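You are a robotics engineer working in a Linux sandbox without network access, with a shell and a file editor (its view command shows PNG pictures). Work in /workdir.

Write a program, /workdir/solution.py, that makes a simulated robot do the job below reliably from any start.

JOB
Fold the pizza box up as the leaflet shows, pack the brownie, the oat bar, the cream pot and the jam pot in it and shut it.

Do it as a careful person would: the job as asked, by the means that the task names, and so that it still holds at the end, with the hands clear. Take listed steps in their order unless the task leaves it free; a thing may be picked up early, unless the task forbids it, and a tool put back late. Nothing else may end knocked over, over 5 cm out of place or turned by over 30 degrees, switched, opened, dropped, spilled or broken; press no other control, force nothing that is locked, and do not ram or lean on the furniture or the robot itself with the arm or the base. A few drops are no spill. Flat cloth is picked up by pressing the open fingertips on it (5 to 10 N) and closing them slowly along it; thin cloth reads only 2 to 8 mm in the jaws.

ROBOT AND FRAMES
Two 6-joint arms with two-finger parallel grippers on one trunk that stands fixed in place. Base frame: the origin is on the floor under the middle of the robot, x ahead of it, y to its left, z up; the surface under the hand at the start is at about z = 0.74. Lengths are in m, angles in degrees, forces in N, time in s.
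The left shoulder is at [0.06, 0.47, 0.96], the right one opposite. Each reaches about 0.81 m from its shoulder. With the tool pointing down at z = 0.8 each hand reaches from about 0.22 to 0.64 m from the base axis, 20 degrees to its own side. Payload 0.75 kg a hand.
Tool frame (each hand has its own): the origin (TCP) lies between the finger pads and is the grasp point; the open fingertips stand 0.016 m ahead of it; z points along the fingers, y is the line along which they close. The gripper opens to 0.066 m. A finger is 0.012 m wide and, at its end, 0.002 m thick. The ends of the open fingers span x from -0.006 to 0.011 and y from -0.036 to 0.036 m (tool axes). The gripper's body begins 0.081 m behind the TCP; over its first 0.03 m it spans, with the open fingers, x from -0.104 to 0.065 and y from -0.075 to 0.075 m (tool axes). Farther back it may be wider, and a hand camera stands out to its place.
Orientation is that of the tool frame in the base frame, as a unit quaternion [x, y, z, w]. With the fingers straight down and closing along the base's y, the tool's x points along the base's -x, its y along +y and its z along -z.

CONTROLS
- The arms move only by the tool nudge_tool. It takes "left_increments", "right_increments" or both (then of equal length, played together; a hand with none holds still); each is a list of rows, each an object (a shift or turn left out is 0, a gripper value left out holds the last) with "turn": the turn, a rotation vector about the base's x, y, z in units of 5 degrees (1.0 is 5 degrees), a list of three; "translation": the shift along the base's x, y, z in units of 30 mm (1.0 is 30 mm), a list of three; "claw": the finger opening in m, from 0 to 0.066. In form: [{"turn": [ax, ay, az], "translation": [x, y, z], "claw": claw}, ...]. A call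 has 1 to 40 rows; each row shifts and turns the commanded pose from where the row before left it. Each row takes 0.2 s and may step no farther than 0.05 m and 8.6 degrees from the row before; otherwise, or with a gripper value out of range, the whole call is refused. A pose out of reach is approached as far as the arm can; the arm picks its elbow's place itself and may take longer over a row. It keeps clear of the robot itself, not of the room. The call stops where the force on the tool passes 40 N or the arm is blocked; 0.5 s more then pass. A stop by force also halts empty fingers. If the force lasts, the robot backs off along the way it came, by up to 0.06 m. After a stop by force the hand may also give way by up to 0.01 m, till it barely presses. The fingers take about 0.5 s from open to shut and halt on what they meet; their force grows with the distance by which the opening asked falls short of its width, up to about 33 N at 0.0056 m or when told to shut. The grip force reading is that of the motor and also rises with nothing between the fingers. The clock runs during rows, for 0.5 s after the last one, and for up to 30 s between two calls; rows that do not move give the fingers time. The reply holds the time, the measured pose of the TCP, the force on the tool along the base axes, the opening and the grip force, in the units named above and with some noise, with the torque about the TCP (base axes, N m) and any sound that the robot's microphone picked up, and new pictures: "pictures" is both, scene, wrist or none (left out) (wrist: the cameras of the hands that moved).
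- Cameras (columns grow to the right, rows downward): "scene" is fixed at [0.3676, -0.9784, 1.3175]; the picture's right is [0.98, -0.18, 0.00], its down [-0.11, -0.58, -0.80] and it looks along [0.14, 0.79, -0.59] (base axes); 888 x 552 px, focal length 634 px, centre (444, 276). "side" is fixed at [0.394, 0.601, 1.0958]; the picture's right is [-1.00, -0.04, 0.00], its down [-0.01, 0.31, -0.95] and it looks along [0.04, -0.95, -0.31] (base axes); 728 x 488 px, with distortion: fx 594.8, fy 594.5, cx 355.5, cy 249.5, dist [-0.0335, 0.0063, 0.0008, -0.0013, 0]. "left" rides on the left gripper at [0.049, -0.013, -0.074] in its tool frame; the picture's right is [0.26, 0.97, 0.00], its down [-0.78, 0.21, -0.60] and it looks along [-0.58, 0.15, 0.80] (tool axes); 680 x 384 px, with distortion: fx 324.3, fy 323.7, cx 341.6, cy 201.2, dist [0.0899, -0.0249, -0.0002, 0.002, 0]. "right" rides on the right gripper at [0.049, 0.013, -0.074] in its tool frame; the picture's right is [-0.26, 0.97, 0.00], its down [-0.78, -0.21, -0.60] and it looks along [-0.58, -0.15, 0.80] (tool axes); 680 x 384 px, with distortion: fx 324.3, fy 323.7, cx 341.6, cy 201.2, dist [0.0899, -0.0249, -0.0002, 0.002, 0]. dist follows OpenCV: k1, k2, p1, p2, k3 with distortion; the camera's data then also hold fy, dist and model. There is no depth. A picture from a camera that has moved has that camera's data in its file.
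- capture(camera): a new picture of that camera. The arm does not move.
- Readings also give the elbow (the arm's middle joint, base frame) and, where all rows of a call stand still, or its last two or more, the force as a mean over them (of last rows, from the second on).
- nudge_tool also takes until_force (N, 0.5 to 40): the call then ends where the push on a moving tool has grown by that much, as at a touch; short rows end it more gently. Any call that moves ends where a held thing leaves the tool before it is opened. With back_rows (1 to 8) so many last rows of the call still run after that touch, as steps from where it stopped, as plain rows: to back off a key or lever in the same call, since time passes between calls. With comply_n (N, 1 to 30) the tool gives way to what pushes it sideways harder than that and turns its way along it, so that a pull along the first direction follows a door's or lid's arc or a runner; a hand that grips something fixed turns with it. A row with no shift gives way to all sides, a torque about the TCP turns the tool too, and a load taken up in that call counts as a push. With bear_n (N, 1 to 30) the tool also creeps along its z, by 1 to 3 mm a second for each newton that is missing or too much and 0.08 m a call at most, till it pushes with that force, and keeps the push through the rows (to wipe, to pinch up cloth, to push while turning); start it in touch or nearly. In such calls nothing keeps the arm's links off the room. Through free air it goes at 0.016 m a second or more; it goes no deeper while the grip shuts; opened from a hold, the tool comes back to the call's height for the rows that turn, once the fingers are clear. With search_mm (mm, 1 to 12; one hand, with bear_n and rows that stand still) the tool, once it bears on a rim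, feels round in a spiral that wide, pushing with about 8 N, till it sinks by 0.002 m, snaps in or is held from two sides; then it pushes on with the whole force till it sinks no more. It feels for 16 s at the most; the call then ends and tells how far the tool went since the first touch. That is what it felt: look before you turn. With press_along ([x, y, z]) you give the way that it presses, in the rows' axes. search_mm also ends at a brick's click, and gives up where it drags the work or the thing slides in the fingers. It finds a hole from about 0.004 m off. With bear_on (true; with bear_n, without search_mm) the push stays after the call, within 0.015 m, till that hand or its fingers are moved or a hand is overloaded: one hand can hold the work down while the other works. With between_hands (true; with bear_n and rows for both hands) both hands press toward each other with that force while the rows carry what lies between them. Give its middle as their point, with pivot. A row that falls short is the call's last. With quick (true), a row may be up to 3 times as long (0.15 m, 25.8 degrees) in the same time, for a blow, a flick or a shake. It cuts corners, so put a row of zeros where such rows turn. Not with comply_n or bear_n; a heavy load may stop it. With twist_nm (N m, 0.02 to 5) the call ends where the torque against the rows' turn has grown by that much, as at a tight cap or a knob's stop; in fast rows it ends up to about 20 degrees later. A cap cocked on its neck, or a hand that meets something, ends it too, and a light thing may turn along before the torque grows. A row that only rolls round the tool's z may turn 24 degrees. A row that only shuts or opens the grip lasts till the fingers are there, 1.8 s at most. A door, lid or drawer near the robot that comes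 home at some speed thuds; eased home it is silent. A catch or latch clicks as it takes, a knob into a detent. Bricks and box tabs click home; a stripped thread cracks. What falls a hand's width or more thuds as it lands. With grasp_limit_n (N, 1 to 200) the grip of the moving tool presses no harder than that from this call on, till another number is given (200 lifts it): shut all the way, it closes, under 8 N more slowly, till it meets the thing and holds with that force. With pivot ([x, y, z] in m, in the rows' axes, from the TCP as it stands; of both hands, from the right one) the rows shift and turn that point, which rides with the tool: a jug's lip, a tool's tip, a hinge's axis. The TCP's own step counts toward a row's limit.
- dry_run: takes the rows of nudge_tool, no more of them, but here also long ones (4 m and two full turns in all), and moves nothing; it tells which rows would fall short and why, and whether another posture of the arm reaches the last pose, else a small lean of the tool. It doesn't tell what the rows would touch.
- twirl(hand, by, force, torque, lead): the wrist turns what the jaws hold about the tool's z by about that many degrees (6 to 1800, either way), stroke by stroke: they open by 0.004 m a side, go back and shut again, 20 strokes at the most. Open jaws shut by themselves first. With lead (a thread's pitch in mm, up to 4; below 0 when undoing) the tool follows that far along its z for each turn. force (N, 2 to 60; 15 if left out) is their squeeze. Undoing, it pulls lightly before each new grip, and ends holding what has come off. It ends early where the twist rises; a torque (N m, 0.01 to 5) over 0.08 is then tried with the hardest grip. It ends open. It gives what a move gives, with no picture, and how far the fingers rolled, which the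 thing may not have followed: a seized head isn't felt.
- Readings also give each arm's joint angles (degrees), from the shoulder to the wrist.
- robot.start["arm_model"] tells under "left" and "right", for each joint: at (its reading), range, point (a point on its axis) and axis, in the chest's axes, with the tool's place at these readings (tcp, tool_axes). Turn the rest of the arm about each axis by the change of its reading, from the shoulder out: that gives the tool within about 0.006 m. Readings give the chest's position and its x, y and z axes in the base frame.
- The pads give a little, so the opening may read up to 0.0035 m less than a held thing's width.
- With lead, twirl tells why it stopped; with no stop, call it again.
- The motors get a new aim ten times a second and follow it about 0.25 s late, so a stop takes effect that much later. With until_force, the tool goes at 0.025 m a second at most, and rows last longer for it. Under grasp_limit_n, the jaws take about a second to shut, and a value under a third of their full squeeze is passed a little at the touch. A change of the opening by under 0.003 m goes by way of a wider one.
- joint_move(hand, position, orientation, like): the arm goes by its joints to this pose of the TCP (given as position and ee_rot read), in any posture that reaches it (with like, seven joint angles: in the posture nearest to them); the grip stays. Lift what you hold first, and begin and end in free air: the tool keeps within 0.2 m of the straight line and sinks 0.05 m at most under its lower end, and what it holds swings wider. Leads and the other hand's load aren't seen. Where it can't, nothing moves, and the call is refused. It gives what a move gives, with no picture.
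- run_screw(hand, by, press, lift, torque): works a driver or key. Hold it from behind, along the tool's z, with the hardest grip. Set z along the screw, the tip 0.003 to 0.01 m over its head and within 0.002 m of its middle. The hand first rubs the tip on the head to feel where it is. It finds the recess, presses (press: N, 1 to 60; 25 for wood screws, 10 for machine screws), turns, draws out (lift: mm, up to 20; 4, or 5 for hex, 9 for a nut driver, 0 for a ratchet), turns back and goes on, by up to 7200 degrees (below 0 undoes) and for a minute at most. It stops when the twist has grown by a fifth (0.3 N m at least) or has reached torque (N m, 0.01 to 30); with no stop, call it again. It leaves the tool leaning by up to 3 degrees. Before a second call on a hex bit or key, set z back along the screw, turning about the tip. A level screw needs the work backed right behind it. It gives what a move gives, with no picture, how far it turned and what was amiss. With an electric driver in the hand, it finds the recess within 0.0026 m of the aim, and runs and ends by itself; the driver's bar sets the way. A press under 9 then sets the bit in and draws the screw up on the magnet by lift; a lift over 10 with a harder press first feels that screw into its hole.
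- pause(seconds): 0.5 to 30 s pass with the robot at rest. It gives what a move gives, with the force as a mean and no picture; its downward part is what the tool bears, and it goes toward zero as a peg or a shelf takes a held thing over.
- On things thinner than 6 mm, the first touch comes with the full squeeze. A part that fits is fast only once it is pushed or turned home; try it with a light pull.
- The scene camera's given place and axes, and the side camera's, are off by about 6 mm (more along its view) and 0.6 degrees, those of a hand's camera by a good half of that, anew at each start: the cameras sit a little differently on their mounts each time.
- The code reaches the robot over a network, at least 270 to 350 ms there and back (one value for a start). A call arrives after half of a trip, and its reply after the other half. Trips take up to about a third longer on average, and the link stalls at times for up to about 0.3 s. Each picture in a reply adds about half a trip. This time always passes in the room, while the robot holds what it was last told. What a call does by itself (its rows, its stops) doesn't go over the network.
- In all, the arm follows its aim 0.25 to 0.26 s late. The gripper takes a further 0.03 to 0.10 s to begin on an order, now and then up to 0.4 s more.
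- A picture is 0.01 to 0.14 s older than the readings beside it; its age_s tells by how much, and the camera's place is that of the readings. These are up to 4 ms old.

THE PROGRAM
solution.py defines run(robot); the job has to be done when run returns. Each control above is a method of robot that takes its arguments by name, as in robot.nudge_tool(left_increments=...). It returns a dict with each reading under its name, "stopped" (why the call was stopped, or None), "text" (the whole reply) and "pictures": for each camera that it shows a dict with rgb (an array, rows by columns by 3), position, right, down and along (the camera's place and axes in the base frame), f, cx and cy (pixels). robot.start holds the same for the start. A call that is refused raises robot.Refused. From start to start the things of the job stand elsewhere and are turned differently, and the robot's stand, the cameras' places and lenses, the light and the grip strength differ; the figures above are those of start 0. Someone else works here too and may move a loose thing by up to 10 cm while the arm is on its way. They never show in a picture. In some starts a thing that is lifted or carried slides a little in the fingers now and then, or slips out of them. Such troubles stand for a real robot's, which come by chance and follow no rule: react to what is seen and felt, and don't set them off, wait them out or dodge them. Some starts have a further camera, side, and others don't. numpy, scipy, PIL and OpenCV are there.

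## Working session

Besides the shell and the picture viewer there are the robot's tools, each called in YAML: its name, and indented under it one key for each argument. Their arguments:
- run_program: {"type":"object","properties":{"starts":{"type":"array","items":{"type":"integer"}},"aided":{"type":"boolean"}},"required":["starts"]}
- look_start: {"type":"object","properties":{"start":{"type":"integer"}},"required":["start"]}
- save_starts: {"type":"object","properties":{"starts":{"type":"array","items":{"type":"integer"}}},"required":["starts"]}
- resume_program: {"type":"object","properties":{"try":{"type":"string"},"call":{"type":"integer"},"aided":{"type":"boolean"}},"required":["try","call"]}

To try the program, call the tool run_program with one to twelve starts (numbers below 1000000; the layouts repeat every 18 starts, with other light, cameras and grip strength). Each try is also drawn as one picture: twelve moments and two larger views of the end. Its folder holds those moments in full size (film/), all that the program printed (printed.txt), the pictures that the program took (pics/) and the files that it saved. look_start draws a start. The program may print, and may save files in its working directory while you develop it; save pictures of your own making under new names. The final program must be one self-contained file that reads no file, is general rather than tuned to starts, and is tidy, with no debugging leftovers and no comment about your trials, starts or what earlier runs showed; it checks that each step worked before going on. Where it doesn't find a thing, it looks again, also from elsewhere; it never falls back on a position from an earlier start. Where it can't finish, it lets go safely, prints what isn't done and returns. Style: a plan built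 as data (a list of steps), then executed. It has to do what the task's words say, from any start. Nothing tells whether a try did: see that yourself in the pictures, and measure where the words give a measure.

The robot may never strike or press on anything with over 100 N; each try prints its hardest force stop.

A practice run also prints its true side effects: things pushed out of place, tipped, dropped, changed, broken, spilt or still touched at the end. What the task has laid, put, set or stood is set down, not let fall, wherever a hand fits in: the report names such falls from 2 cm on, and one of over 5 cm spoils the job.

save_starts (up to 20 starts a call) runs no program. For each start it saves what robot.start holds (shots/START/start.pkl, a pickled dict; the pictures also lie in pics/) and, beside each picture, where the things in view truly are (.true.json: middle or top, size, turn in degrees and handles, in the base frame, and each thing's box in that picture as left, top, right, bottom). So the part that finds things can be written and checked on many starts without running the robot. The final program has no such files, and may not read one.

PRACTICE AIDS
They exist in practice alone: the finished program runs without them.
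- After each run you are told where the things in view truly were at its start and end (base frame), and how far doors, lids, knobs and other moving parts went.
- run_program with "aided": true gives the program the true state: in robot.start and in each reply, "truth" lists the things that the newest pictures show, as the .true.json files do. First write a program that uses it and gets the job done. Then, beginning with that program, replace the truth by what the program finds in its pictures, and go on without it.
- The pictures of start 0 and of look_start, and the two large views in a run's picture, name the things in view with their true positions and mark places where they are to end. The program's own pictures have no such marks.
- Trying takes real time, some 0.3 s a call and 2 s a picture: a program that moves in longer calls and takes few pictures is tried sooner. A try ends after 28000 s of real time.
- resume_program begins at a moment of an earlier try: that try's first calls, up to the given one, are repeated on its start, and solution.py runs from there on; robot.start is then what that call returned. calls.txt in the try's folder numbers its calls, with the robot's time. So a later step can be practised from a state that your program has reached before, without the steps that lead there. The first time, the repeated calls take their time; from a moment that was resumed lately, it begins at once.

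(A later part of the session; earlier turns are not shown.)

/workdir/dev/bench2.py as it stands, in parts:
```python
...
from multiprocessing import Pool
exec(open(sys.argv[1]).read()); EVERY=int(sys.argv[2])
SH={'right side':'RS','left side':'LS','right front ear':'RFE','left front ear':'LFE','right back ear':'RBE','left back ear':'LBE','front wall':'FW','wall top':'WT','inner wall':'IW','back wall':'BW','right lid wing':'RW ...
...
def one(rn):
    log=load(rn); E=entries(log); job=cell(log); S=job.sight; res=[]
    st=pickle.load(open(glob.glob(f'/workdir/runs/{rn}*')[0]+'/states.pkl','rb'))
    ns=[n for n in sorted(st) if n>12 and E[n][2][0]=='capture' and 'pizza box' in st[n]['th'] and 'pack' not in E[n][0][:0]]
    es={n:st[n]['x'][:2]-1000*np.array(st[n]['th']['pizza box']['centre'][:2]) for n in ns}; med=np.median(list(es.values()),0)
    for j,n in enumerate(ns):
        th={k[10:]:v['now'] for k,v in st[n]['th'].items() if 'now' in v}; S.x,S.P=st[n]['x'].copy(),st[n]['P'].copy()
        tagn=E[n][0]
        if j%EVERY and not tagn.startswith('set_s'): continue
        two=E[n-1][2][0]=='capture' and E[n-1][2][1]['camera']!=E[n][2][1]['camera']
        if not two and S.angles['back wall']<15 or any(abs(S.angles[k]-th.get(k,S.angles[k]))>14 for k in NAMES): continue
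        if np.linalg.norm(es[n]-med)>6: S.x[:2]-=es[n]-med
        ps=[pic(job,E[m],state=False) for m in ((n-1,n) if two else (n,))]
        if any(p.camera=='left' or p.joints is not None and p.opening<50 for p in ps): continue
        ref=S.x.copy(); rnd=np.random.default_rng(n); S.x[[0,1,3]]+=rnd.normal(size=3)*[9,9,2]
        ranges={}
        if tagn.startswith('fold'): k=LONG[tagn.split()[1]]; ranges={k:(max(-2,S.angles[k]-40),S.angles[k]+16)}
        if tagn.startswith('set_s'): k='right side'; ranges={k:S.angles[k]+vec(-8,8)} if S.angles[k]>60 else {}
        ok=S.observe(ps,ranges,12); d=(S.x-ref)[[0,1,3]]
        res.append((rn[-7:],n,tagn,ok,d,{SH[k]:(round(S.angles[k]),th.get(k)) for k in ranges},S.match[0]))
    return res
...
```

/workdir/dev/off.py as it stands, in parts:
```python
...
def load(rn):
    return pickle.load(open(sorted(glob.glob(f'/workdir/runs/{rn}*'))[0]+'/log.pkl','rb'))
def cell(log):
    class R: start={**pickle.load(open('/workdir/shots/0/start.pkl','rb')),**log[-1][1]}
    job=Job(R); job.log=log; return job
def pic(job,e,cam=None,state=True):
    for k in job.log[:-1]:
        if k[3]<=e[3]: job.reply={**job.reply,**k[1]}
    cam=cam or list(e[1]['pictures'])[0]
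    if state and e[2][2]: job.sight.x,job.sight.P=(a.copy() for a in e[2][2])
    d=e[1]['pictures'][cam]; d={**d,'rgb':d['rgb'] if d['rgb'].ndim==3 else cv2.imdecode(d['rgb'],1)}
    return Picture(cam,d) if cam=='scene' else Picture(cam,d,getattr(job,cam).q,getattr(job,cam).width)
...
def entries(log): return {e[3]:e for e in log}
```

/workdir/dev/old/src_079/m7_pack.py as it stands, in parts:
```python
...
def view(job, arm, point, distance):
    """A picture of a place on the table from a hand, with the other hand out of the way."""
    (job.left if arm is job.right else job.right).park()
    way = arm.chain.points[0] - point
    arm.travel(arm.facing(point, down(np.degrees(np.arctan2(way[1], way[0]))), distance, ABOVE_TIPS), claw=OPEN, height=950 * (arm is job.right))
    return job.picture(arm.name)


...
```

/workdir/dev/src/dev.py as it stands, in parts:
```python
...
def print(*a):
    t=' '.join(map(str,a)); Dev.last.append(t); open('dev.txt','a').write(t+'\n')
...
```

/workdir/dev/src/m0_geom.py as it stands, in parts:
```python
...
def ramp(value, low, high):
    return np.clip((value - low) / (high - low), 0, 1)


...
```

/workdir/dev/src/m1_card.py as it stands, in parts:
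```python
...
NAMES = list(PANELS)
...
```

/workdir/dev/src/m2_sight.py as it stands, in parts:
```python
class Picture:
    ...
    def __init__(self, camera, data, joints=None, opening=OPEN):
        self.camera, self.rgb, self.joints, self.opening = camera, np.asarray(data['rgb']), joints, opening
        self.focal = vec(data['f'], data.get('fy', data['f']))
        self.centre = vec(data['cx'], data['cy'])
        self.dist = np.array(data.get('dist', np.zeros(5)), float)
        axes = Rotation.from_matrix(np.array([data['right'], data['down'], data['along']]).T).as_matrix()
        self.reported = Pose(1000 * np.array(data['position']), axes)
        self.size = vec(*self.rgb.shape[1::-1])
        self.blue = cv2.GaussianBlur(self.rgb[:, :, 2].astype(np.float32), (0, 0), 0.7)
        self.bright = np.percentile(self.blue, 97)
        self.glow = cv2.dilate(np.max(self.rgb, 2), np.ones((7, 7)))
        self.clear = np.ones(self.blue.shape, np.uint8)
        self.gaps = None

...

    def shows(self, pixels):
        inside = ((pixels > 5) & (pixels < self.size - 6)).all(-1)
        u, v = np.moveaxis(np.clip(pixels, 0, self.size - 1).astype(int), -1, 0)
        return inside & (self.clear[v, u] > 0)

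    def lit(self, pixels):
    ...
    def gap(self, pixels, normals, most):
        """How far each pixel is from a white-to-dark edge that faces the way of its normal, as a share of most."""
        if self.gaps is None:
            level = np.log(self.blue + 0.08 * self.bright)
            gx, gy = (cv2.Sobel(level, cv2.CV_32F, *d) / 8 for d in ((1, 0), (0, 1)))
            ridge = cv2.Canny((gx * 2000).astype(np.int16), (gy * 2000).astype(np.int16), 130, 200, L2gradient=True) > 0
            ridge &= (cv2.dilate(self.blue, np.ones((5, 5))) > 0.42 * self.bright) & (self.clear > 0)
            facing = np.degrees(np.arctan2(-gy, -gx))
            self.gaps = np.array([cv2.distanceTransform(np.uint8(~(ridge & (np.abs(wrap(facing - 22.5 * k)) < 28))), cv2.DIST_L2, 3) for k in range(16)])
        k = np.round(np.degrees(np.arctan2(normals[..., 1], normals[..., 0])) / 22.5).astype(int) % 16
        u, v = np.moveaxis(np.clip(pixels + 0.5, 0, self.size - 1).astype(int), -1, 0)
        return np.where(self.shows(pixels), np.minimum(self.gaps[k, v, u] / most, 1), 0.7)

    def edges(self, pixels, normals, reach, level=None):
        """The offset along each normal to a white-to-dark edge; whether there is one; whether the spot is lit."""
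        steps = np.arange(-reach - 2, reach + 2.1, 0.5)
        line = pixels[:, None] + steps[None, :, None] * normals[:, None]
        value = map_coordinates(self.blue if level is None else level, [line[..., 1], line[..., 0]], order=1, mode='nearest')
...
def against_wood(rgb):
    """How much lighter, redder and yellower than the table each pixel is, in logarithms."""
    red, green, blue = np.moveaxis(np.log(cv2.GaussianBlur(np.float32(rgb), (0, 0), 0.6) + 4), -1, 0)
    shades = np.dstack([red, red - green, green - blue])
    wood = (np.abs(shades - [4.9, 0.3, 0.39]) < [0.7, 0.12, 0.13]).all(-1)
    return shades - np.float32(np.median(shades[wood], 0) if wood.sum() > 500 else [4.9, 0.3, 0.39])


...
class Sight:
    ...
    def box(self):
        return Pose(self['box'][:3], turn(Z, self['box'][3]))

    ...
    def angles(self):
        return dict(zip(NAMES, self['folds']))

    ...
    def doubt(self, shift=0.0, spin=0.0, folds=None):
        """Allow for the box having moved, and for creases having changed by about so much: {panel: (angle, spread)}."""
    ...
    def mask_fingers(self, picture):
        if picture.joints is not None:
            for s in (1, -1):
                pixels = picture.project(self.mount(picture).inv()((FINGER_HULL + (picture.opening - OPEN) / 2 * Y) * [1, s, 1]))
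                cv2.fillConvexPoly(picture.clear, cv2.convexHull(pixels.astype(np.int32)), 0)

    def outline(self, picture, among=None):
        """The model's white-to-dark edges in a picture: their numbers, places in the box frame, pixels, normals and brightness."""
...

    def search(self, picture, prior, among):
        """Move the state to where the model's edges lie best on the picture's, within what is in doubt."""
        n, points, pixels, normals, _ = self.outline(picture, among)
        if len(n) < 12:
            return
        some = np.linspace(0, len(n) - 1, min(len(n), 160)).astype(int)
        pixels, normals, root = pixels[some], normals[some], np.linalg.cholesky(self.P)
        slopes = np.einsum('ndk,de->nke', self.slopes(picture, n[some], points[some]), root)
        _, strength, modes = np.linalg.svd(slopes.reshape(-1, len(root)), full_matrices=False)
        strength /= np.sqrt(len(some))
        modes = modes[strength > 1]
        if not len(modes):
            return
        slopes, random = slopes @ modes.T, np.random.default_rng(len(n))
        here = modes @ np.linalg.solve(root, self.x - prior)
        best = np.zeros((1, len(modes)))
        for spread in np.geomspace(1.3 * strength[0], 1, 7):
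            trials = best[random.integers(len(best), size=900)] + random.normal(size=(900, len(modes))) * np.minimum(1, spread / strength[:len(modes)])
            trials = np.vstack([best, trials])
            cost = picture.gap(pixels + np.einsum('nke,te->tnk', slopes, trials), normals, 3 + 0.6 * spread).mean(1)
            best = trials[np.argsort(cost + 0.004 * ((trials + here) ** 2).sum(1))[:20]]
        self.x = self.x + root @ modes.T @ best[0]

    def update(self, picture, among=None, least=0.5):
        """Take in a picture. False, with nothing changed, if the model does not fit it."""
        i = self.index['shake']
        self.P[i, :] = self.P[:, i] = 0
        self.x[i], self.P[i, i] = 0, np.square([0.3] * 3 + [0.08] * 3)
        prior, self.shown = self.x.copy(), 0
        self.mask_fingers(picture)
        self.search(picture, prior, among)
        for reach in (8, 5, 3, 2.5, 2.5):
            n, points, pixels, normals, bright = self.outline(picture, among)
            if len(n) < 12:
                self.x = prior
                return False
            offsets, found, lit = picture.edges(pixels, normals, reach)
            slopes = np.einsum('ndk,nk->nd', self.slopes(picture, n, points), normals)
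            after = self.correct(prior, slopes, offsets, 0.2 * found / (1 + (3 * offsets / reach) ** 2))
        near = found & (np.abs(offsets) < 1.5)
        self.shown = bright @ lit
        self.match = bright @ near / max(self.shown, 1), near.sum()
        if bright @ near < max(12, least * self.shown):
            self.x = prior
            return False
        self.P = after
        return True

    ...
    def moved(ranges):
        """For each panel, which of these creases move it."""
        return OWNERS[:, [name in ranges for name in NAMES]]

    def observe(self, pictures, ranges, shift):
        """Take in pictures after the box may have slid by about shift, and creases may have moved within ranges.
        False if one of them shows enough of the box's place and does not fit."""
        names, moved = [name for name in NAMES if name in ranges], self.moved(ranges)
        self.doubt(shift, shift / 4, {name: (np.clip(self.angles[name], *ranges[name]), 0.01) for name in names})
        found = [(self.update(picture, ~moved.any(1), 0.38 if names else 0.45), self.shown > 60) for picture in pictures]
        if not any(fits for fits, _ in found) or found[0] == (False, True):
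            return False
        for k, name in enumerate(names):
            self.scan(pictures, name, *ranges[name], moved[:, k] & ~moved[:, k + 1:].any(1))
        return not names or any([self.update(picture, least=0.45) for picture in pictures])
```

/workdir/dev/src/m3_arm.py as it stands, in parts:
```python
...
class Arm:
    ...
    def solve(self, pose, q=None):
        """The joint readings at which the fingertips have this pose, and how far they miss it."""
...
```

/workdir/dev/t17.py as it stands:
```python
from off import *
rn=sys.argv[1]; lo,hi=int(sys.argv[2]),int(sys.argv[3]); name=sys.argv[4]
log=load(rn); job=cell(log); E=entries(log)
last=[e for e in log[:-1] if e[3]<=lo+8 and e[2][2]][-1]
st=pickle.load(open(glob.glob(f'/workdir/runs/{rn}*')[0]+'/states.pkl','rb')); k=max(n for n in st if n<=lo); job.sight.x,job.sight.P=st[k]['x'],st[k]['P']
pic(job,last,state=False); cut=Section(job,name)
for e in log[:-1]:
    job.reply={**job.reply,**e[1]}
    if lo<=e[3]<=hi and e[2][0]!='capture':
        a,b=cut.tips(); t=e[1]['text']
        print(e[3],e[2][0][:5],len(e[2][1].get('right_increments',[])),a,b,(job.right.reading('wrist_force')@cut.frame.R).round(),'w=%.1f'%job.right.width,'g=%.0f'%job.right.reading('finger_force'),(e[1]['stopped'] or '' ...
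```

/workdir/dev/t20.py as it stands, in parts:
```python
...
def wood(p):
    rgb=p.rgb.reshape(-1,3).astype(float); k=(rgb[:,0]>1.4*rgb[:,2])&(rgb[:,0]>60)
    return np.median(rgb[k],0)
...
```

View /workdir/dev/a.png

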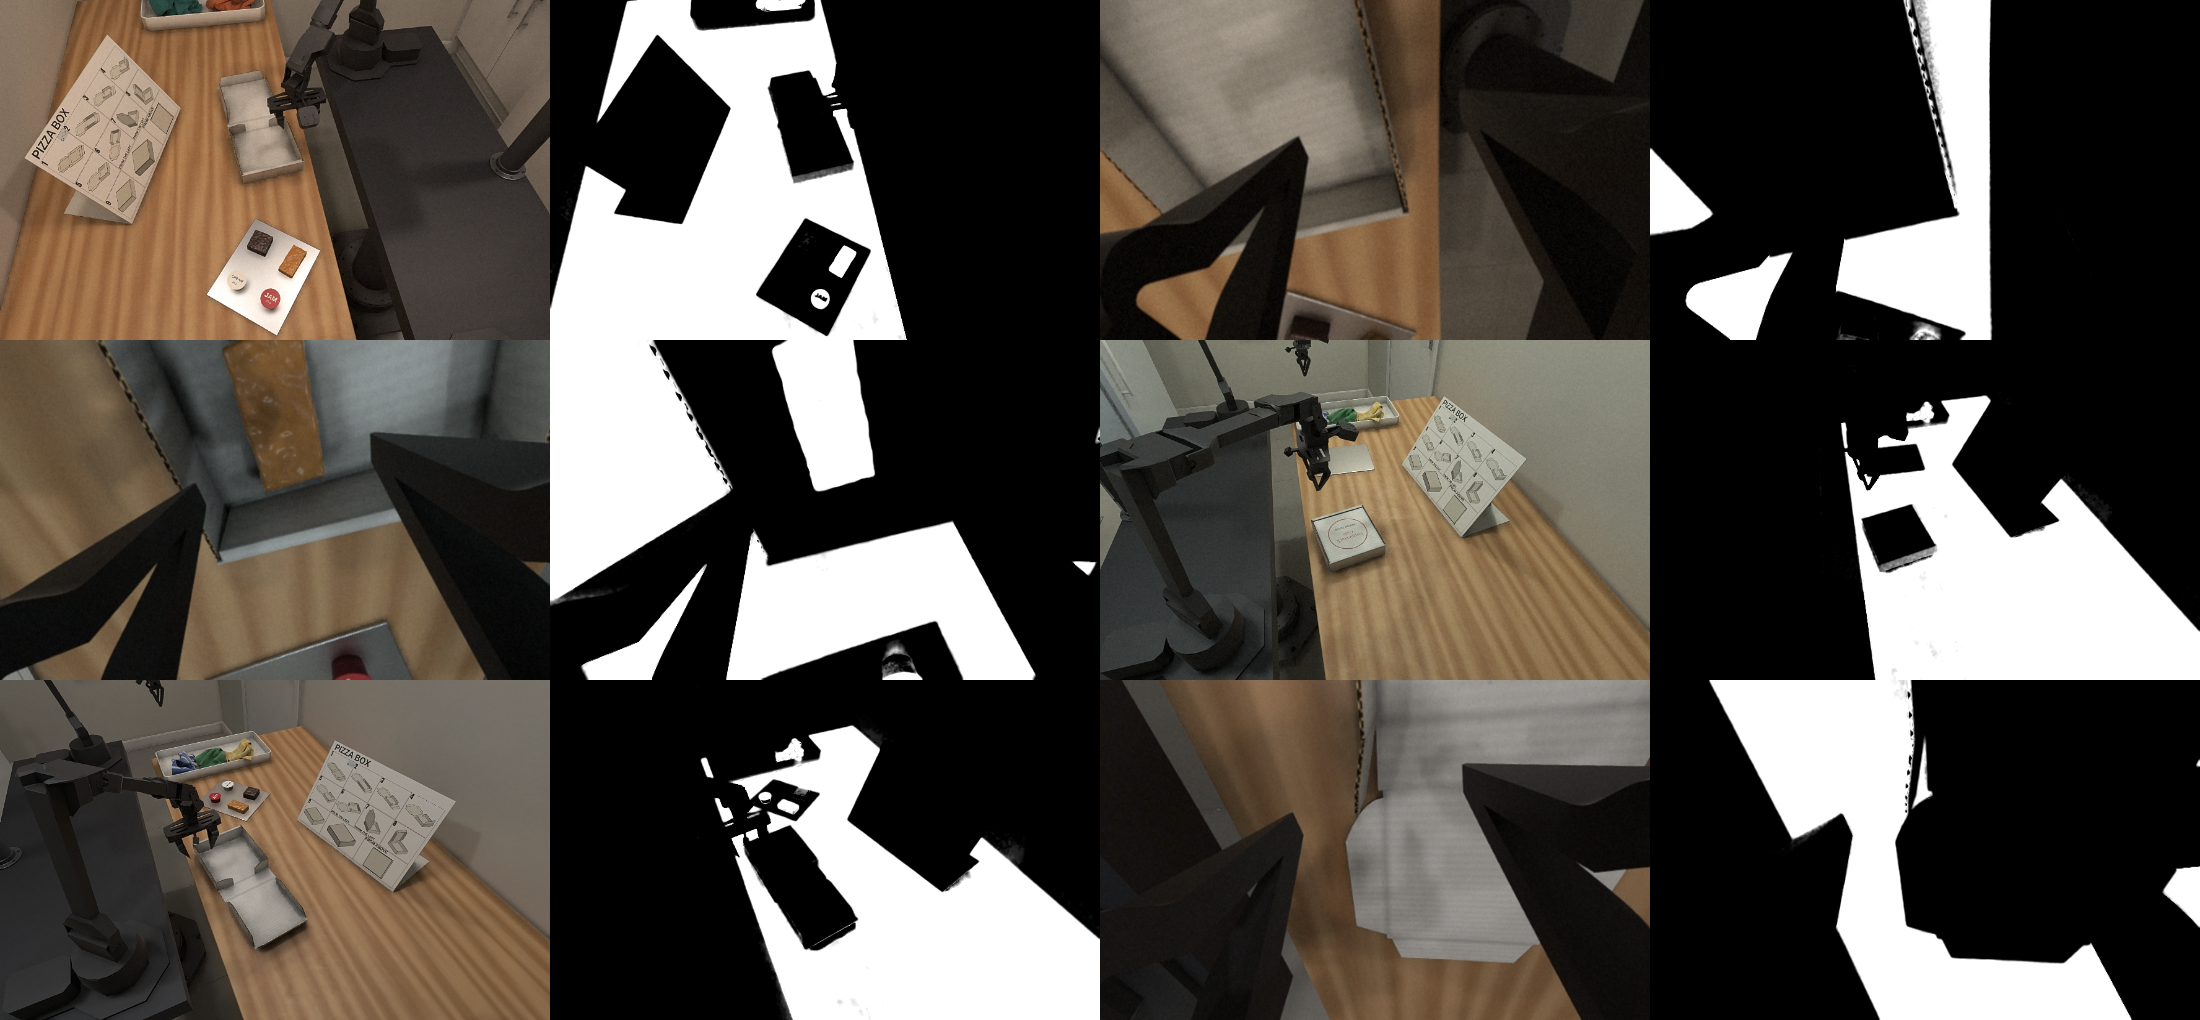

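```bash
cd /workdir/dev; cp -r src old/src_091b; python3 - <<'E'
import re
f='src/m2_sight.py'; s=open(f).read()
s=s.replace("""        self.blue = cv2.GaussianBlur(self.rgb[:, :, 2].astype(np.float32), (0, 0), 0.7)
""","""        light, red, yellow = cv2.split(against_wood(self.rgb))
        self.wood = ramp(cv2.GaussianBlur(red + yellow, (0, 0), 1), -0.22, -0.08) * ramp(light, -1.1, -0.7)
        self.blue = cv2.GaussianBlur(self.rgb[:, :, 2].astype(np.float32), (0, 0), 0.7)
""")
s=s.replace("""    def shows(self, pixels):
        inside = ((pixels > 5) & (pixels < self.size - 6)).all(-1)
        u, v = np.moveaxis(np.clip(pixels, 0, self.size - 1).astype(int), -1, 0)
        return inside & (self.clear[v, u] > 0)
""","""    def at(self, pixels):
        """The rows and columns of these pixels."""
        u, v = np.moveaxis(np.clip(pixels + 0.5, 0, self.size - 1).astype(int), -1, 0)
        return v, u

    def shows(self, pixels):
        return ((pixels > 5) & (pixels < self.size - 6)).all(-1) & (self.clear[self.at(pixels)] > 0)
""")
s=s.replace("""        u, v = np.moveaxis(np.clip(pixels, 0, self.size - 1).astype(int), -1, 0)
        return self.glow[v, u] > 0.3 * self.bright
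""","""        return self.glow[self.at(pixels)] > 0.3 * self.bright
""")
s=s.replace('''as a share of most."""
        if self.gaps is None:
            level = np.log(self.blue + 0.08 * self.bright)''','''as a share of most;
        more where its white side lies on bare wood."""
        if self.gaps is None:
            level = np.log(self.blue * (1 - KW * self.wood) + 0.08 * self.bright)''')
s=s.replace("""        u, v = np.moveaxis(np.clip(pixels + 0.5, 0, self.size - 1).astype(int), -1, 0)
        return np.where(self.shows(pixels), np.minimum(self.gaps[k, v, u] / most, 1), 0.7)
""","""        bare = KB * self.wood[self.at(pixels - 0.7 * most * normals)]
        return np.where(self.shows(pixels), np.minimum(self.gaps[(k, *self.at(pixels))] / most, 1) + bare, 0.7)
""")
old=s[s.index("    def search(self"):s.index("    def update(self")]
new='''    def search(self, pictures, prior, among):
        """Move the state to where the model's edges lie best on the pictures', within what is in doubt."""
        root, views = np.linalg.cholesky(self.P), []
        for picture in pictures:
            self.mask_fingers(picture)
            n, points, pixels, normals, _ = self.outline(picture, among)
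            if len(n) >= 12:
                some = np.linspace(0, len(n) - 1, min(len(n), 160)).astype(int)
                views.append((picture, pixels[some], normals[some], np.einsum('ndk,de->nke', self.slopes(picture, n[some], points[some]), root)))
        if not views:
            return
        slopes = np.concatenate([view[3] for view in views])
        _, strength, modes = np.linalg.svd(slopes.reshape(-1, len(root)) / np.sqrt(len(slopes)), full_matrices=False)
        modes, strength = modes[strength > 1], strength[strength > 1]
        if not len(modes):
            return
        here, random = modes @ np.linalg.solve(root, self.x - prior), np.random.default_rng(len(slopes))
        best = np.zeros((1, len(modes)))
        for spread in np.geomspace(1.3 * strength[0], 1, 7):
            trials = best[random.integers(len(best), size=900)] + random.normal(size=(900, len(modes))) * np.minimum(1, spread / strength)
            trials = np.vstack([best, trials])
            gaps = [picture.gap(pixels + np.einsum('nke,te->tnk', rates @ modes.T, trials), normals, 3 + 0.6 * spread) for picture, pixels, normals, rates in views]
            best = trials[np.argsort(np.hstack(gaps).mean(1) + 0.004 * ((trials + here) ** 2).sum(1))[:20]]
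        self.x = self.x + root @ modes.T @ best[0]

'''
s=s.replace(old,new)
s=s.replace('''    def update(self, picture, among=None, least=0.5):
        """Take in a picture. False, with nothing changed, if the model does not fit it."""''','''    def update(self, picture, among=None, least=0.5, others=()):
        """Take in a picture, with the help of others of the same moment. False, with nothing changed, if the model does not fit it."""''')
s=s.replace("""        self.mask_fingers(picture)
        self.search(picture, prior, among)
""","""        self.search([picture, *others], prior, among)
""")
s=s.replace("found = [(self.update(picture, ~moved.any(1), 0.38 if names else 0.45), self.shown > 60) for picture in pictures]","found = [(self.update(picture, ~moved.any(1), 0.38 if names else 0.45, pictures[k + 1:]), self.shown > 60) for k, picture in enumerate(pictures)]")
open(f,'w').write(s)
E
echo "KW=0.3; KB=0.7" > p2.py; export OMP_NUM_THREADS=1 OPENBLAS_NUM_THREADS=1; timeout 570 python3 bench2.py p2.py 3 091_start{19,20,21,22,24,25,26,27,30,31,32,33}
```

```text
start19 137 fold_ RFE True [-0.   0.3 -0. ] {'RFE': (4, -8.6)}
start20 159 fold_ RFE True [0.1 0.  0. ] {'RFE': (5, -8.8)}
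start20 646 set_s True [  3.6 -27.9   0. ] {'RS': (89, 88.6)}
start20 649 set_s True [  4.  -27.8   0. ] {'RS': (89, 88.6)}
start20 659 set_s True [  4.4 -25.7  -0. ] {'RS': (88, 88.6)}
start20 670 hold_ True [  4.3 -26.    0. ] {}
start21 122 fold_ RFE True [ 0.1 -0.1 -0. ] {'RFE': (3, -11.7)}
start21 360 fold FW True [-0.2  0.   0. ] {'FW': (27, 17.0)}
start22 198 fold_ RBE True [ 0.2  0.1 -0. ] {'RBE': (0, -11.3)}
start25 122 fold_ RFE True [-0.  0.  0.] {'RFE': (6, -9.2)}
start25 162 fold_ LFE True [0.1 0.1 0. ] {'LFE': (10, -6.4)}
start25 359 fold FW True [-0.1 -0.   0. ] {'FW': (28, 20.9)}
start25 862 press True [-6.6 -0.6  0.1] {}
start26 183 fold_ RBE True [ 0.2 -0.  -0. ] {'RBE': (0, -10.7)}
start27 185 fold_ RBE True [-0.1 -0.1  0. ] {'RBE': (-3, -12.2)}
start27 229 fold_ LBE True [0.1 0.4 0. ] {'LBE': (-2, -11.4)}
start30 123 fold_ RFE True [ 0.  0. -0.] {'RFE': (4, -11.1)}
start30 447 fold RW True [ 1.1  0.1 -0.1] {'RW': (10, 0.3)}
start30 524 fold LF True [-0.1  0.3  0. ] {'LF': (10, 0.3)}
start31 485 fold RW True [ 0.6  0.1 -0. ] {'RW': (10, 0.5)}
start31 533 fold RW True [-4.5 19.7  0. ] {'RW': (85, 96.7)}
start32 483 fold RW True [ 1.1 -0.4 -0. ] {'RW': (8, 0.5)}
start32 755 pack oat bar True [-42.8  -1.4  -0.4] {}
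start33 184 fold_ RBE True [-0.  -0.2 -0. ] {'RBE': (-3, -10.6)}
start33 228 fold_ LBE True [ 0.1 -0.2  0. ] {'LBE': (4, -10.5)}
333 rejected 0 wrong place 7 median shift 0.11 angle err 1.78 >7: 19 match 0.85 t=215  File "<stdin>", line 12
    ""","""    def at(self, pixels):
        ^^^^^^^^^^^^^^^^^^^^^^^^^^^^
SyntaxError: invalid syntax. Perhaps you forgot a comma?
```

```bash
cd /workdir/dev; cat > rep.py <<'E'
# rep.py file  < blocks "<<<<\nold\n====\nnew\n>>>>"; old may hold a line "..." to skip
import sys,re
f=sys.argv[1]; s=open(f).read()
for old,new in re.findall(r'<<<<\n(.*?)====\n(.*?)>>>>',sys.stdin.read(),re.S):
    if '\n...\n' in old:
        a,b=old.split('\n...\n'); assert s.count(a)==1,(s.count(a),a); i=s.index(a); old=s[i:s.index(b,i+len(a))+len(b)]
    assert s.count(old)==1,(s.count(old),old)
    s=s.replace(old,new)
open(f,'w').write(s)
E
python3 rep.py src/m2_sight.py <<'E'
<<<<
        self.blue = cv2.GaussianBlur(self.rgb[:, :, 2].astype(np.float32), (0, 0), 0.7)
====
        light, red, yellow = cv2.split(against_wood(self.rgb))
        self.wood = ramp(cv2.GaussianBlur(red + yellow, (0, 0), 1), -0.22, -0.08) * ramp(light, -1.1, -0.7)
        self.blue = cv2.GaussianBlur(self.rgb[:, :, 2].astype(np.float32), (0, 0), 0.7)
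>>>>
<<<<
    def shows(self, pixels):
...
        return inside & (self.clear[v, u] > 0)
====
    def at(self, pixels):
        """The rows and columns of these pixels."""
        u, v = np.moveaxis(np.clip(pixels + 0.5, 0, self.size - 1).astype(int), -1, 0)
        return v, u

    def shows(self, pixels):
        return ((pixels > 5) & (pixels < self.size - 6)).all(-1) & (self.clear[self.at(pixels)] > 0)
>>>>
<<<<
        u, v = np.moveaxis(np.clip(pixels, 0, self.size - 1).astype(int), -1, 0)
        return self.glow[v, u] > 0.3 * self.bright
====
        return self.glow[self.at(pixels)] > 0.3 * self.bright
>>>>
<<<<
        """How far each pixel is from a white-to-dark edge that faces the way of its normal, as a share of most."""
        if self.gaps is None:
            level = np.log(self.blue + 0.08 * self.bright)
====
        """How far each pixel is from a white-to-dark edge that faces the way of its normal, as a share of most;
        more where its white side lies on bare wood."""
        if self.gaps is None:
            level = np.log(self.blue * (1 - KW * self.wood) + 0.08 * self.bright)
>>>>
<<<<
        u, v = np.moveaxis(np.clip(pixels + 0.5, 0, self.size - 1).astype(int), -1, 0)
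        return np.where(self.shows(pixels), np.minimum(self.gaps[k, v, u] / most, 1), 0.7)
====
        bare = KB * self.wood[self.at(pixels - 0.7 * most * normals)]
        return np.where(self.shows(pixels), np.minimum(self.gaps[(k, *self.at(pixels))] / most, 1) + bare, 0.7)
>>>>
<<<<
    def search(self, picture, prior, among):
...
        self.x = self.x + root @ modes.T @ best[0]
====
    def search(self, pictures, prior, among):
        """Move the state to where the model's edges lie best on the pictures', within what is in doubt."""
        root, views = np.linalg.cholesky(self.P), []
        for picture in pictures:
            self.mask_fingers(picture)
            n, points, pixels, normals, _ = self.outline(picture, among)
            if len(n) >= 12:
                some = np.linspace(0, len(n) - 1, min(len(n), 160)).astype(int)
                views.append((picture, pixels[some], normals[some], np.einsum('ndk,de->nke', self.slopes(picture, n[some], points[some]), root)))
        if not views:
            return
        slopes = np.concatenate([view[3] for view in views])
        _, strength, modes = np.linalg.svd(slopes.reshape(-1, len(root)) / np.sqrt(len(slopes)), full_matrices=False)
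        modes, strength = modes[strength > 1], strength[strength > 1]
        if not len(modes):
            return
        here, random = modes @ np.linalg.solve(root, self.x - prior), np.random.default_rng(len(slopes))
        best = np.zeros((1, len(modes)))
        for spread in np.geomspace(1.3 * strength[0], 1, 7):
            trials = best[random.integers(len(best), size=900)] + random.normal(size=(900, len(modes))) * np.minimum(1, spread / strength)
            trials = np.vstack([best, trials])
            gaps = [picture.gap(pixels + np.einsum('nke,te->tnk', rates @ modes.T, trials), normals, 3 + 0.6 * spread) for picture, pixels, normals, rates in views]
            best = trials[np.argsort(np.hstack(gaps).mean(1) + 0.004 * ((trials + here) ** 2).sum(1))[:20]]
        self.x = self.x + root @ modes.T @ best[0]
>>>>
<<<<
    def update(self, picture, among=None, least=0.5):
        """Take in a picture. False, with nothing changed, if the model does not fit it."""
====
    def update(self, picture, among=None, least=0.5, others=()):
        """Take in a picture, with the help of others of the same moment. False, with nothing changed, if the model does not fit it."""
>>>>
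<<<<
        self.mask_fingers(picture)
        self.search(picture, prior, among)
====
        self.search([picture, *others], prior, among)
>>>>
<<<<
        found = [(self.update(picture, ~moved.any(1), 0.38 if names else 0.45), self.shown > 60) for picture in pictures]
====
        found = [(self.update(picture, ~moved.any(1), 0.38 if names else 0.45, pictures[k + 1:]), self.shown > 60) for k, picture in enumerate(pictures)]
>>>>
E
sed -i 's/ranges={k:(max(-2,S.angles\[k\]-40),S.angles\[k\]+16)}/ranges={k:(max(-2,S.angles[k]-40),S.angles[k]+16)} if S.angles[k]>12 else {}/' bench2.py
export OMP_NUM_THREADS=1 OPENBLAS_NUM_THREADS=1; timeout 570 python3 bench2.py p2.py 3 091_start{19,20,21,22,24,25,26,27,30,31,32,33}
```

```text
multiprocessing.pool.RemoteTraceback: 
"""
Traceback (most recent call last):
  File "/workdir/dev/bench2.py", line 25, in one
    ok=S.observe(ps,ranges,12); d=(S.x-ref)[[0,1,3]]
  File "<string>", line 556, in observe
  File "<string>", line 492, in update
  File "<string>", line 482, in search
  File "<string>", line 275, in gap
NameError: name 'KW' is not defined
"""

The above exception was the direct cause of the following exception:

Traceback (most recent call last):
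  File "/workdir/dev/bench2.py", line 30, in <module>
    with Pool(2) as P: R=sum(P.map(one,sys.argv[3:],1),[])
                             ~~~~~^^^^^^^^^^^^^^^^^^^^
NameError: name 'KW' is not defined
```

```bash
cd /workdir/dev; sed -i 's/^exec(open(sys.argv\[1\]).read()); /import off; exec(open(sys.argv[1]).read(),vars(off)); /' bench2.py
export OMP_NUM_THREADS=1 OPENBLAS_NUM_THREADS=1; timeout 570 python3 bench2.py p2.py 3 091_start{19,20,21,22,24,25,26,27,30,31,32,33}
```

```text
start25 359 fold FW True [-0.1 -0.   0. ] {'FW': (28, 20.9)}
start25 862 press True [-6.3 -0.5  0. ] {}
333 rejected 0 wrong place 1 median shift 0.11 angle err 1.00 >7: 1 match 0.86 t=229
```

```bash
cd /workdir/dev; sed -i 's/(1 - KW \* self.wood)/(1 - 0.3 * self.wood)/; s/bare = KB \* /bare = 0.7 * /' src/m2_sight.py
python3 rep.py src/m2_sight.py <<'E'
<<<<
        self.match = bright @ near / max(self.shown, 1), near.sum()
====
        bare = bright @ picture.wood[picture.at(pixels - 3 * normals)]
        self.match = bright @ near / max(self.shown, 1), near.sum(), bare / max(self.shown, 1)
>>>>
E
cat > bench3.py <<'E'
# big unnoticed shifts; prints fit figures of true and false fits
from off import *
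from multiprocessing import Pool
EVERY=int(sys.argv[1])
def one(rn):
    log=load(rn); E=entries(log); job=cell(log); S=job.sight; res=[]
    st=pickle.load(open(glob.glob(f'/workdir/runs/{rn}*')[0]+'/states.pkl','rb'))
    ns=[n for n in sorted(st) if n>12 and E[n][2][0]=='capture' and 'pizza box' in st[n]['th']]
    es={n:st[n]['x'][:2]-1000*np.array(st[n]['th']['pizza box']['centre'][:2]) for n in ns}; med=np.median(list(es.values()),0)
    for j,n in enumerate(ns):
        th={k[10:]:v['now'] for k,v in st[n]['th'].items() if 'now' in v}; S.x,S.P=st[n]['x'].copy(),st[n]['P'].copy()
        if j%EVERY: continue
        two=E[n-1][2][0]=='capture' and E[n-1][2][1]['camera']!=E[n][2][1]['camera']
        if not two and S.angles['back wall']<15 or any(abs(S.angles[k]-th.get(k,S.angles[k]))>14 for k in NAMES) or np.linalg.norm(es[n]-med)>6: continue
        ps=[pic(job,E[m],state=False) for m in ((n-1,n) if two else (n,))]
        if any(p.camera=='left' or p.joints is not None and p.opening<50 for p in ps): continue
        ref=S.x.copy(); P=S.P.copy(); rnd=np.random.default_rng(n)
        S.doubt(2,.5); S.update(ps[0],None,.45,ps[1:]); good=S.match
        S.x,S.P=ref.copy(),P.copy(); way=S.box.R[:2,rnd.integers(2)]*rnd.choice([-1,1])*rnd.uniform(15,100); S.x[:2]+=way
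        S.doubt(2,.5); ok=S.update(ps[0],None,.45,ps[1:]); bad=S.match; d=np.linalg.norm((S.x-ref)[:2])
        res.append((rn[-7:],n,E[n][0],ps[0].camera,good,ok and d>4,bad,d))
    return res
if __name__=='__main__':
    with Pool(2) as P: R=sum(P.map(one,sys.argv[2:],1),[])
    for c in('scene','right'):
        print(c,'true bare',np.percentile([100*r[4][2] for r in R if r[3]==c],[50,90,97,100]),'match',np.percentile([100*r[4][0] for r in R if r[3]==c],[0,3,10,50]))
    for r in R:
        if r[5]: print(*r[:4],'%.2f %d %.2f'%r[6],'%.0f'%r[7])
    print(len(R))
E
export OMP_NUM_THREADS=1 OPENBLAS_NUM_THREADS=1; timeout 570 python3 bench3.py 3 091_start{19,20,21,22,24,25,26,27,30,31,32,33}
```

```text
scene true bare [0.  0.5 1.2 5.3] match [47.4 61.1 68.9 86.9]
right true bare [ 0.4  4.3  4.8 14.5] match [62.1 66.7 70.3 82.1]
start19 60 fold RS scene 0.95 306 0.00 7
start19 163 fold_ RFE scene 0.84 308 0.00 6
start20 622 fold LF scene 0.85 220 0.01 9
start21 60 fold RS scene 0.98 394 0.00 11
start21 237 fold_ LBE scene 0.95 383 0.00 13
start22 471 lock_ scene 0.80 227 0.00 6
start24 833 pack jam pot right 0.68 23 0.00 46
start25 122 fold_ RFE scene 0.49 162 0.04 29
start25 144 fold_ RFE scene 0.89 326 0.00 7
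start25 445 set_s scene 0.77 231 0.00 5
start25 752 pack jam pot right 0.47 17 0.26 82
start26 60 fold RS scene 0.93 297 0.00 5
start27 75 fold RS scene 0.49 184 0.12 25
start27 445 set_s scene 0.58 153 0.00 5
start27 695 pack oat bar right 0.65 43 0.24 42
start30 123 fold_ RFE scene 0.96 456 0.00 8
start30 190 fold_ RBE scene 0.93 407 0.00 7
start30 714 pack oat bar right 0.83 25 0.12 32
start31 60 fold RS scene 0.99 323 0.00 6
start31 163 fold_ RFE scene 0.95 273 0.00 5
start31 295 fold WT scene 0.89 262 0.00 6
start32 56 make_ scene 0.95 314 0.00 7
start32 92 fold RS scene 0.94 279 0.00 8
start32 122 fold LS scene 0.70 218 0.00 25
start33 56 make_ scene 0.98 373 0.00 6
start33 92 fold RS scene 0.90 301 0.00 8
start33 658 pack oat bar right 0.59 40 0.26 17
292
```

```bash
cd /workdir/dev; python3 rep.py src/m2_sight.py <<'E'
<<<<
        if bright @ near < max(12, least * self.shown):
====
        if bright @ near < max(12, least * self.shown) or bare > 0.12 * self.shown + 3:
>>>>
<<<<
        False if one of them shows enough of the box's place and does not fit."""
====
        False if the first shows enough of the box's place and does not fit, or if the box has gone much farther."""
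>>>>
<<<<
        found = [(self.update(picture, ~moved.any(1), 0.38 if names else 0.45, pictures[k + 1:]), self.shown > 60) for k, picture in enumerate(pictures)]
        if not any(fits for fits, _ in found) or found[0] == (False, True):
            return False
====
        before = self.x.copy(), self.P.copy()
        found = [(self.update(picture, ~moved.any(1), 0.38 if names else 0.45, pictures[k + 1:]), self.shown > 60) for k, picture in enumerate(pictures)]
        gone = np.linalg.norm((self.x - before[0])[self.index['box'][:2]])
        if not any(fits for fits, _ in found) or found[0] == (False, True) or gone > 3 * shift + 4:
            self.x, self.P = before
            return False
>>>>
E
sed -n '/def observe/,$p' src/m2_sight.py | head -30; grep -c "RETRY" ../runs/091*/dev.log; grep -h "RETRY" ../runs/091*/dev.log | cut -c1-150
```

```text
    def observe(self, pictures, ranges, shift):
        """Take in pictures after the box may have slid by about shift, and creases may have moved within ranges.
        False if the first shows enough of the box's place and does not fit, or if the box has gone much farther."""
        names, moved = [name for name in NAMES if name in ranges], self.moved(ranges)
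        self.doubt(shift, shift / 4, {name: (np.clip(self.angles[name], *ranges[name]), 0.01) for name in names})
        before = self.x.copy(), self.P.copy()
        found = [(self.update(picture, ~moved.any(1), 0.38 if names else 0.45, pictures[k + 1:]), self.shown > 60) for k, picture in enumerate(pictures)]
        gone = np.linalg.norm((self.x - before[0])[self.index['box'][:2]])
        if not any(fits for fits, _ in found) or found[0] == (False, True) or gone > 3 * shift + 4:
            self.x, self.P = before
            return False
        for k, name in enumerate(names):
            self.scan(pictures, name, *ranges[name], moved[:, k] & ~moved[:, k + 1:].any(1))
        return not names or any([self.update(picture, least=0.45) for picture in pictures])


../runs/091_start19/dev.log:0
../runs/091_start20/dev.log:0
../runs/091_start21/dev.log:0
../runs/091_start22/dev.log:1
../runs/091_start24/dev.log:0
../runs/091_start25/dev.log:0
../runs/091_start26/dev.log:0
../runs/091_start27/dev.log:0
../runs/091_start30/dev.log:0
../runs/091_start31/dev.log:3
../runs/091_start32/dev.log:1
../runs/091_start33/dev.log:0
  see 639 lift_ RETRY BW=22/22 box=[ 400. -204.  187.] e=[-3.5  0.1] t=1309
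  see 642 fold LF RETRY FW=89/53 WT=81/59 IW=99/57 LF=48/1 box=[ 402. -353.  197.] e=[-8.1 18.3] t=1270
  see 648 fold LF RETRY FW=89/53 WT=81/59 IW=99/57 LF=48/1 box=[ 402. -353.  197.] e=[-8.1 17.6] t=1282
  see 654 fold LF RETRY FW=89/53 WT=81/59 IW=99/57 LF=49/1 box=[ 402. -353.  197.] e=[-8.1 17.9] t=1293
  see 639 lift_ RETRY BW=21/21 LF=75/70 box=[ 405. -202.  186.] e=[ 3.4 -2. ] t=1283
```

```bash
cd /workdir/dev; for s in 19 20 21 22 24 25 26 27 30 31 32 33; do echo "== $s: $(grep 'see.*fold \(WT\|FW\)' ../runs/091_start$s/dev.log | sed 's/box=.*//; s/  see [0-9]* fold//; s/[RL]S=[0-9/]* //g; s/[RL][FB]E=[0-9/]* //g' | tr -s ' ' | tr '\n' '|')"; done
```

```text
== 19:  WT WT=11/14 | WT WT=30/30 | WT | WT WT=65/65 | FW FW=26/26 | FW FW=47/48 |
== 20:  WT WT=10/14 | WT | WT WT=19/22 | WT WT=26/28 | WT | WT WT=62/63 | FW FW=21/21 | FW FW=45/45 | FW | FW FW=52/53 WT=62/55 |
== 21:  WT WT=18/20 | WT WT=34/35 | WT WT=64/65 | FW FW=17/17 | FW | FW FW=8/8 | FW FW=8/8 | FW | FW FW=31/30 | FW FW=47/46 |
== 22:  WT WT=18/21 | WT WT=28/30 | WT WT=65/65 | FW FW=20/20 | FW | FW FW=9/8 | FW FW=8/8 | FW | FW FW=31/30 | FW FW=47/50 |
== 24:  WT WT=18/20 | WT WT=27/27 | WT WT=63/64 | FW FW=20/20 | FW | FW FW=9/8 | FW FW=8/8 | FW | FW FW=30/30 | FW FW=50/54 WT=63/59 |
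== 25:  WT WT=18/21 | WT WT=36/36 | WT WT=66/66 | FW FW=21/21 | FW | FW FW=48/51 WT=65/61 |
== 26:  WT WT=20/20 | WT WT=47/42 IW=2/9 | FW WT=47/42 IW=2/9 | FW FW=-10/0 WT=47/13 | FW FW=-11/0 WT=47/12 | FW FW=-11/0 WT=47/12 | FW FW=-11/0 WT=47/12 | FW FW=-11/0 WT=47/12 | FW FW=-11/0 WT=47/11 | FW FW=-11/0 WT=47/11 | FW FW=-12/0 WT=47/11 | FW FW=-12/-0 WT=47/11 | FW FW=-12/-0 WT=47/11 | FW FW=-11/0 WT=47/11 | FW FW=-12/0 WT=47/10 | FW FW=-12/0 WT=47/10 | FW FW=-12/0 WT=47/10 | FW FW=-12/0 WT=47/10 | FW FW=-11/0 WT=46/10 | FW FW=-11/0 WT=46/10 | FW FW=-11/0 WT=46/10 |
== 27:  WT WT=18/20 | WT WT=30/32 | WT WT=65/66 | FW FW=24/24 | FW FW=45/48 | FW | FW FW=49/54 WT=64/57 |
== 30:  WT | WT WT=19/21 | WT WT=35/36 | WT WT=66/66 | FW | FW FW=20/20 | FW FW=45/45 | FW | FW FW=50/54 WT=65/58 |
== 31:  WT WT=17/17 | WT WT=29/27 | WT | WT WT=66/64 | FW FW=20/20 | FW FW=34/33 | FW | FW FW=44/47 WT=66/59 | FW FW=49/53 WT=66/57 |
== 32:  WT WT=17/20 | WT WT=23/26 | WT WT=65/65 | FW | FW FW=23/23 | FW FW=43/44 | FW | FW FW=45/51 WT=65/58 | FW FW=49/57 WT=65/56 |
== 33:  WT WT=18/21 | WT WT=36/38 | WT WT=67/68 | FW FW=26/25 | FW FW=49/53 WT=67/61 |
```

```bash
cd /workdir/dev; grep 'see.*fold \(WT\|FW\)' ../runs/091_start22/dev.log | cut -c1-120; python3 t17.py 091_start22 338 425 "front wall"
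```

```text
  see 305 fold WT  WT=18/21 box=[ 382. -263.  174.] e=[-1.7  0.3] t=623
  see 318 fold WT  WT=28/30 box=[ 380. -281.  174.] e=[-1.8  1.1] t=647
  see 332 fold WT  WT=65/65 box=[ 378. -282.  174.] e=[-1.6  1.2] t=680
  see 349 fold FW  FW=20/20 RS=81/82 LS=78/77 box=[ 375. -298.  174.] e=[-1.3  0.5] t=711
  see 361 fold FW  RS=80/81 box=[ 402. -276.  169.] e=[-0.7  0.7] t=733
  see 379 fold FW  FW=9/8 RS=80/81 LS=78/77 box=[ 392. -314.  170.] e=[-1.4  1. ] t=766
  see 381 fold FW  FW=8/8 box=[ 391. -314.  170.] e=[-1.5  0.8] t=766
  see 392 fold FW  RS=79/80 box=[ 403. -276.  170.] e=[-1.5  1.4] t=790
  see 408 fold FW  FW=31/30 RS=79/80 LS=78/77 box=[ 400. -285.  169.] e=[-1.8  0.8] t=821
  see 422 fold FW  FW=47/50 RS=80/81 LS=80/79 box=[ 396. -292.  169.] e=[-1.7  0.4] t=848
338 nudge 2 [-3.6  9.5] [62.1  7.2] [-6.  6.  2.] w=65.8 g=0  
339 nudge 2 [-3.3  4.3] [62.5  2.1] [ 2. -1.  3.] w=65.8 g=0  
340 nudge 3 [-4.3  2.3] [61.1  0.3] [ 4. -5. 25.] w=65.5 g=0  
341 nudge 4 [-4.6  2.3] [44.5  0.9] [11. -6. 24.] w=49.1 g=9  
342 nudge 3 [-4.7  2.4] [42.9 10.8] [12. -9. 24.] w=48.4 g=7  
343 nudge 3 [-4.5  2.9] [39.7 20.5] [12. -8. 21.] w=47.6 g=5  
344 nudge 7 [-3.8  4.5] [26.3 31.7] [ 5. -4. 24.] w=40.6 g=10  
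345 pause 0 [-3.9  4.5] [26.2 31.7] [ 6. -3. 26.] w=40.6 g=3  
346 nudge 5 [-4.1  3.9] [33.7 38.5] [-6.  4. 16.] w=51.2 g=0  
347 nudge 10 [-22.1  84.8] [43.9 85.3] [-7.  5.  0.] w=66.0 g=0  
350 nudge 15 [-107.9  105.3] [-107.7  103.8] [ 1. -0.  4.] w=66.0 g=0  
353 nudge 9 [-108.    28.4] [-108.   24.] [ 2. -2.  4.] w=29.9 g=0  
354 nudge 2 [-108.4   23.3] [-108.4   28.1] [ 5. -4. -4.] w=29.9 g=0  
355 nudge 2 [-107.6   24.3] [-107.5   29. ] [ 1.  1. -5.] w=29.9 g=0  
356 nudge 4 [-107.6   26.9] [-107.6   27.2] [ 2. -1.  0.] w=1.8 g=33  
357 nudge 7 [-76.6  27.2] [-76.5  26.9] [-7.  4.  6.] w=1.8 g=34  
358 nudge 4 [-76.9  28.9] [-74.8  24.3] [ 1.  0. -0.] w=29.9 g=0  
359 nudge 4 [-75.6  94.1] [-71.4  93.9] [-0.  1. -5.] w=65.8 g=0  
362 nudge 14 [-19.6  86.9] [45.9 85.4] [ 3. -1.  3.] w=65.8 g=0  
365 nudge 7 [-10.1  16. ] [55.5 15.5] [ 2. -1.  2.] w=65.8 g=0  
366 nudge 2 [-13.3   9. ] [52.2  8.2] [-5.  6.  3.] w=65.8 g=0  
367 nudge 2 [-11.1   9.6] [54.4  9.1] [-6.  5.  2.] w=65.8 g=0  
368 nudge 2 [-11.2   5.2] [54.4  4.7] [ 2. -4.  5.] w=65.8 g=0  
369 nudge 3 [-12.3   2. ] [53.1  1.6] [ 8. -8. 30.] w=65.5 g=0  
370 nudge 4 [-12.6   2.1] [35.3  1.2] [ 7. -3. 30.] w=48.1 g=0  
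371 nudge 3 [-12.7   2.2] [38.  10.4] [11. -8. 25.] w=51.5 g=0  
372 nudge 4 [-12.6   2.9] [34.1 22.3] [ 12. -10.  22.] w=50.7 g=0  
373 nudge 5 [-14.    3.5] [19.1 30.6] [ 7. -5. 23.] w=42.9 g=0  
374 nudge 5 [-14.1   3.9] [14.2 29.2] [ 8. -6. 21.] w=38.0 g=0  
375 pause 0 [-14.2   3.9] [13.7 29.1] [ 7. -5. 23.] w=37.7 g=0  
376 nudge 8 [-14.1   3.8] [33.4 47.2] [-8.  5. 19.] w=64.5 g=0  
377 nudge 11 [-17.3  82.6] [48.5 82.8] [-6.  6. -1.] w=66.0 g=0  
382 nudge 15 [-117.8  102.4] [-113.4  104.1] [ 1. -1.  4.] w=66.0 g=0  
385 nudge 9 [-116.7   29.7] [-114.4   24.4] [ 2. -1.  4.] w=29.9 g=0  
386 nudge 2 [-116.9   29.2] [-114.8   24.1] [-3.  5.  4.] w=29.9 g=0  
387 nudge 4 [-115.4   26.7] [-115.2   26.4] [-2.  4.  3.] w=1.8 g=33  
388 nudge 8 [-75.7  26.7] [-75.6  26.3] [-7.  3.  4.] w=1.8 g=34  
389 nudge 4 [-76.2  28.9] [-74.1  23.9] [ 0.  1. -1.] w=29.9 g=0  
390 nudge 4 [-77.3  93.6] [-72.8  93.8] [ 0.  1. -5.] w=65.8 g=0  
393 nudge 14 [-17.6  84.6] [48.  82.8] [ 2. -2.  3.] w=65.8 g=0  
396 nudge 8 [ 2.5 17.1] [68.1 14.4] [ 3. -1.  2.] w=65.8 g=0  
397 nudge 2 [ 3.6 10. ] [69.2  7.9] [ 0. -1.  3.] w=65.8 g=0  
398 nudge 2 [3.3 2.7] [68.9 -0.1] [-7.  6.  2.] w=65.8 g=0  
399 nudge 3 [4.2 2.2] [70.  -0.5] [ 3. -5. 30.] w=66.0 g=1  
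400 nudge 4 [3.7 2.3] [51.6  0.8] [10. -5. 25.] w=48.1 g=7  
401 nudge 3 [3.8 2.2] [49.3 10.1] [12. -9. 24.] w=46.3 g=10  
402 nudge 3 [3.6 3. ] [45.5 19.6] [11. -8. 25.] w=45.2 g=6  
403 nudge 7 [5.8 4.3] [35.  30.8] [ 9. -6. 21.] w=39.5 g=10  
404 pause 0 [5.5 4.1] [34.9 30.8] [ 8. -4. 24.] w=39.8 g=4  
405 nudge 5 [6.3 3.8] [43.5 37.6] [-8.  4. 17.] w=50.4 g=0  
406 nudge 10 [-13.5  83.6] [51.8 84.2] [-6.  7.  1.] w=65.5 g=0  
409 nudge 7 [-25.   18.2] [40.2 17.1] [ 1. -1.  3.] w=65.5 g=0  
410 nudge 2 [-24.    7.9] [41.2  7.4] [ 2. -2.  3.] w=65.5 g=0  
411 nudge 2 [-25.3   7.7] [40.   7.1] [-3.  5.  0.] w=65.5 g=0  
412 nudge 2 [-23.5   4.5] [41.7  4. ] [-5.  6.  3.] w=65.5 g=0  
413 nudge 3 [-23.6   2.3] [41.1  1.9] [ 7. -5. 20.] w=65.0 g=0  
414 nudge 3 [-26.8   2.5] [29.5 11.6] [11. -9. 21.] w=57.2 g=9  
415 nudge 4 [-27.3   2.9] [22.1 23.2] [ 11. -10.  20.] w=53.6 g=7  
416 nudge 5 [-25.7   3.7] [ 5.1 28.6] [ 8. -7. 23.] w=39.8 g=0  
417 nudge 3 [-25.9   4.1] [ 4.4 31.2] [ 8. -5. 19.] w=40.8 g=0  
418 pause 0 [-26.   4.] [ 4.2 31.2] [ 7. -4. 22.] w=40.8 g=0  
419 nudge 8 [-25.8   3.8] [21.6 47.5] [-8.  6. 19.] w=64.7 g=0  
420 nudge 11 [-25.6  87.1] [40.2 87.4] [-6.  6.  1.] w=66.0 g=0  
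423 nudge 14 [-93.5 100.1] [-88.5 101.9] [ 2. -1.  3.] w=66.0 g=0  
```

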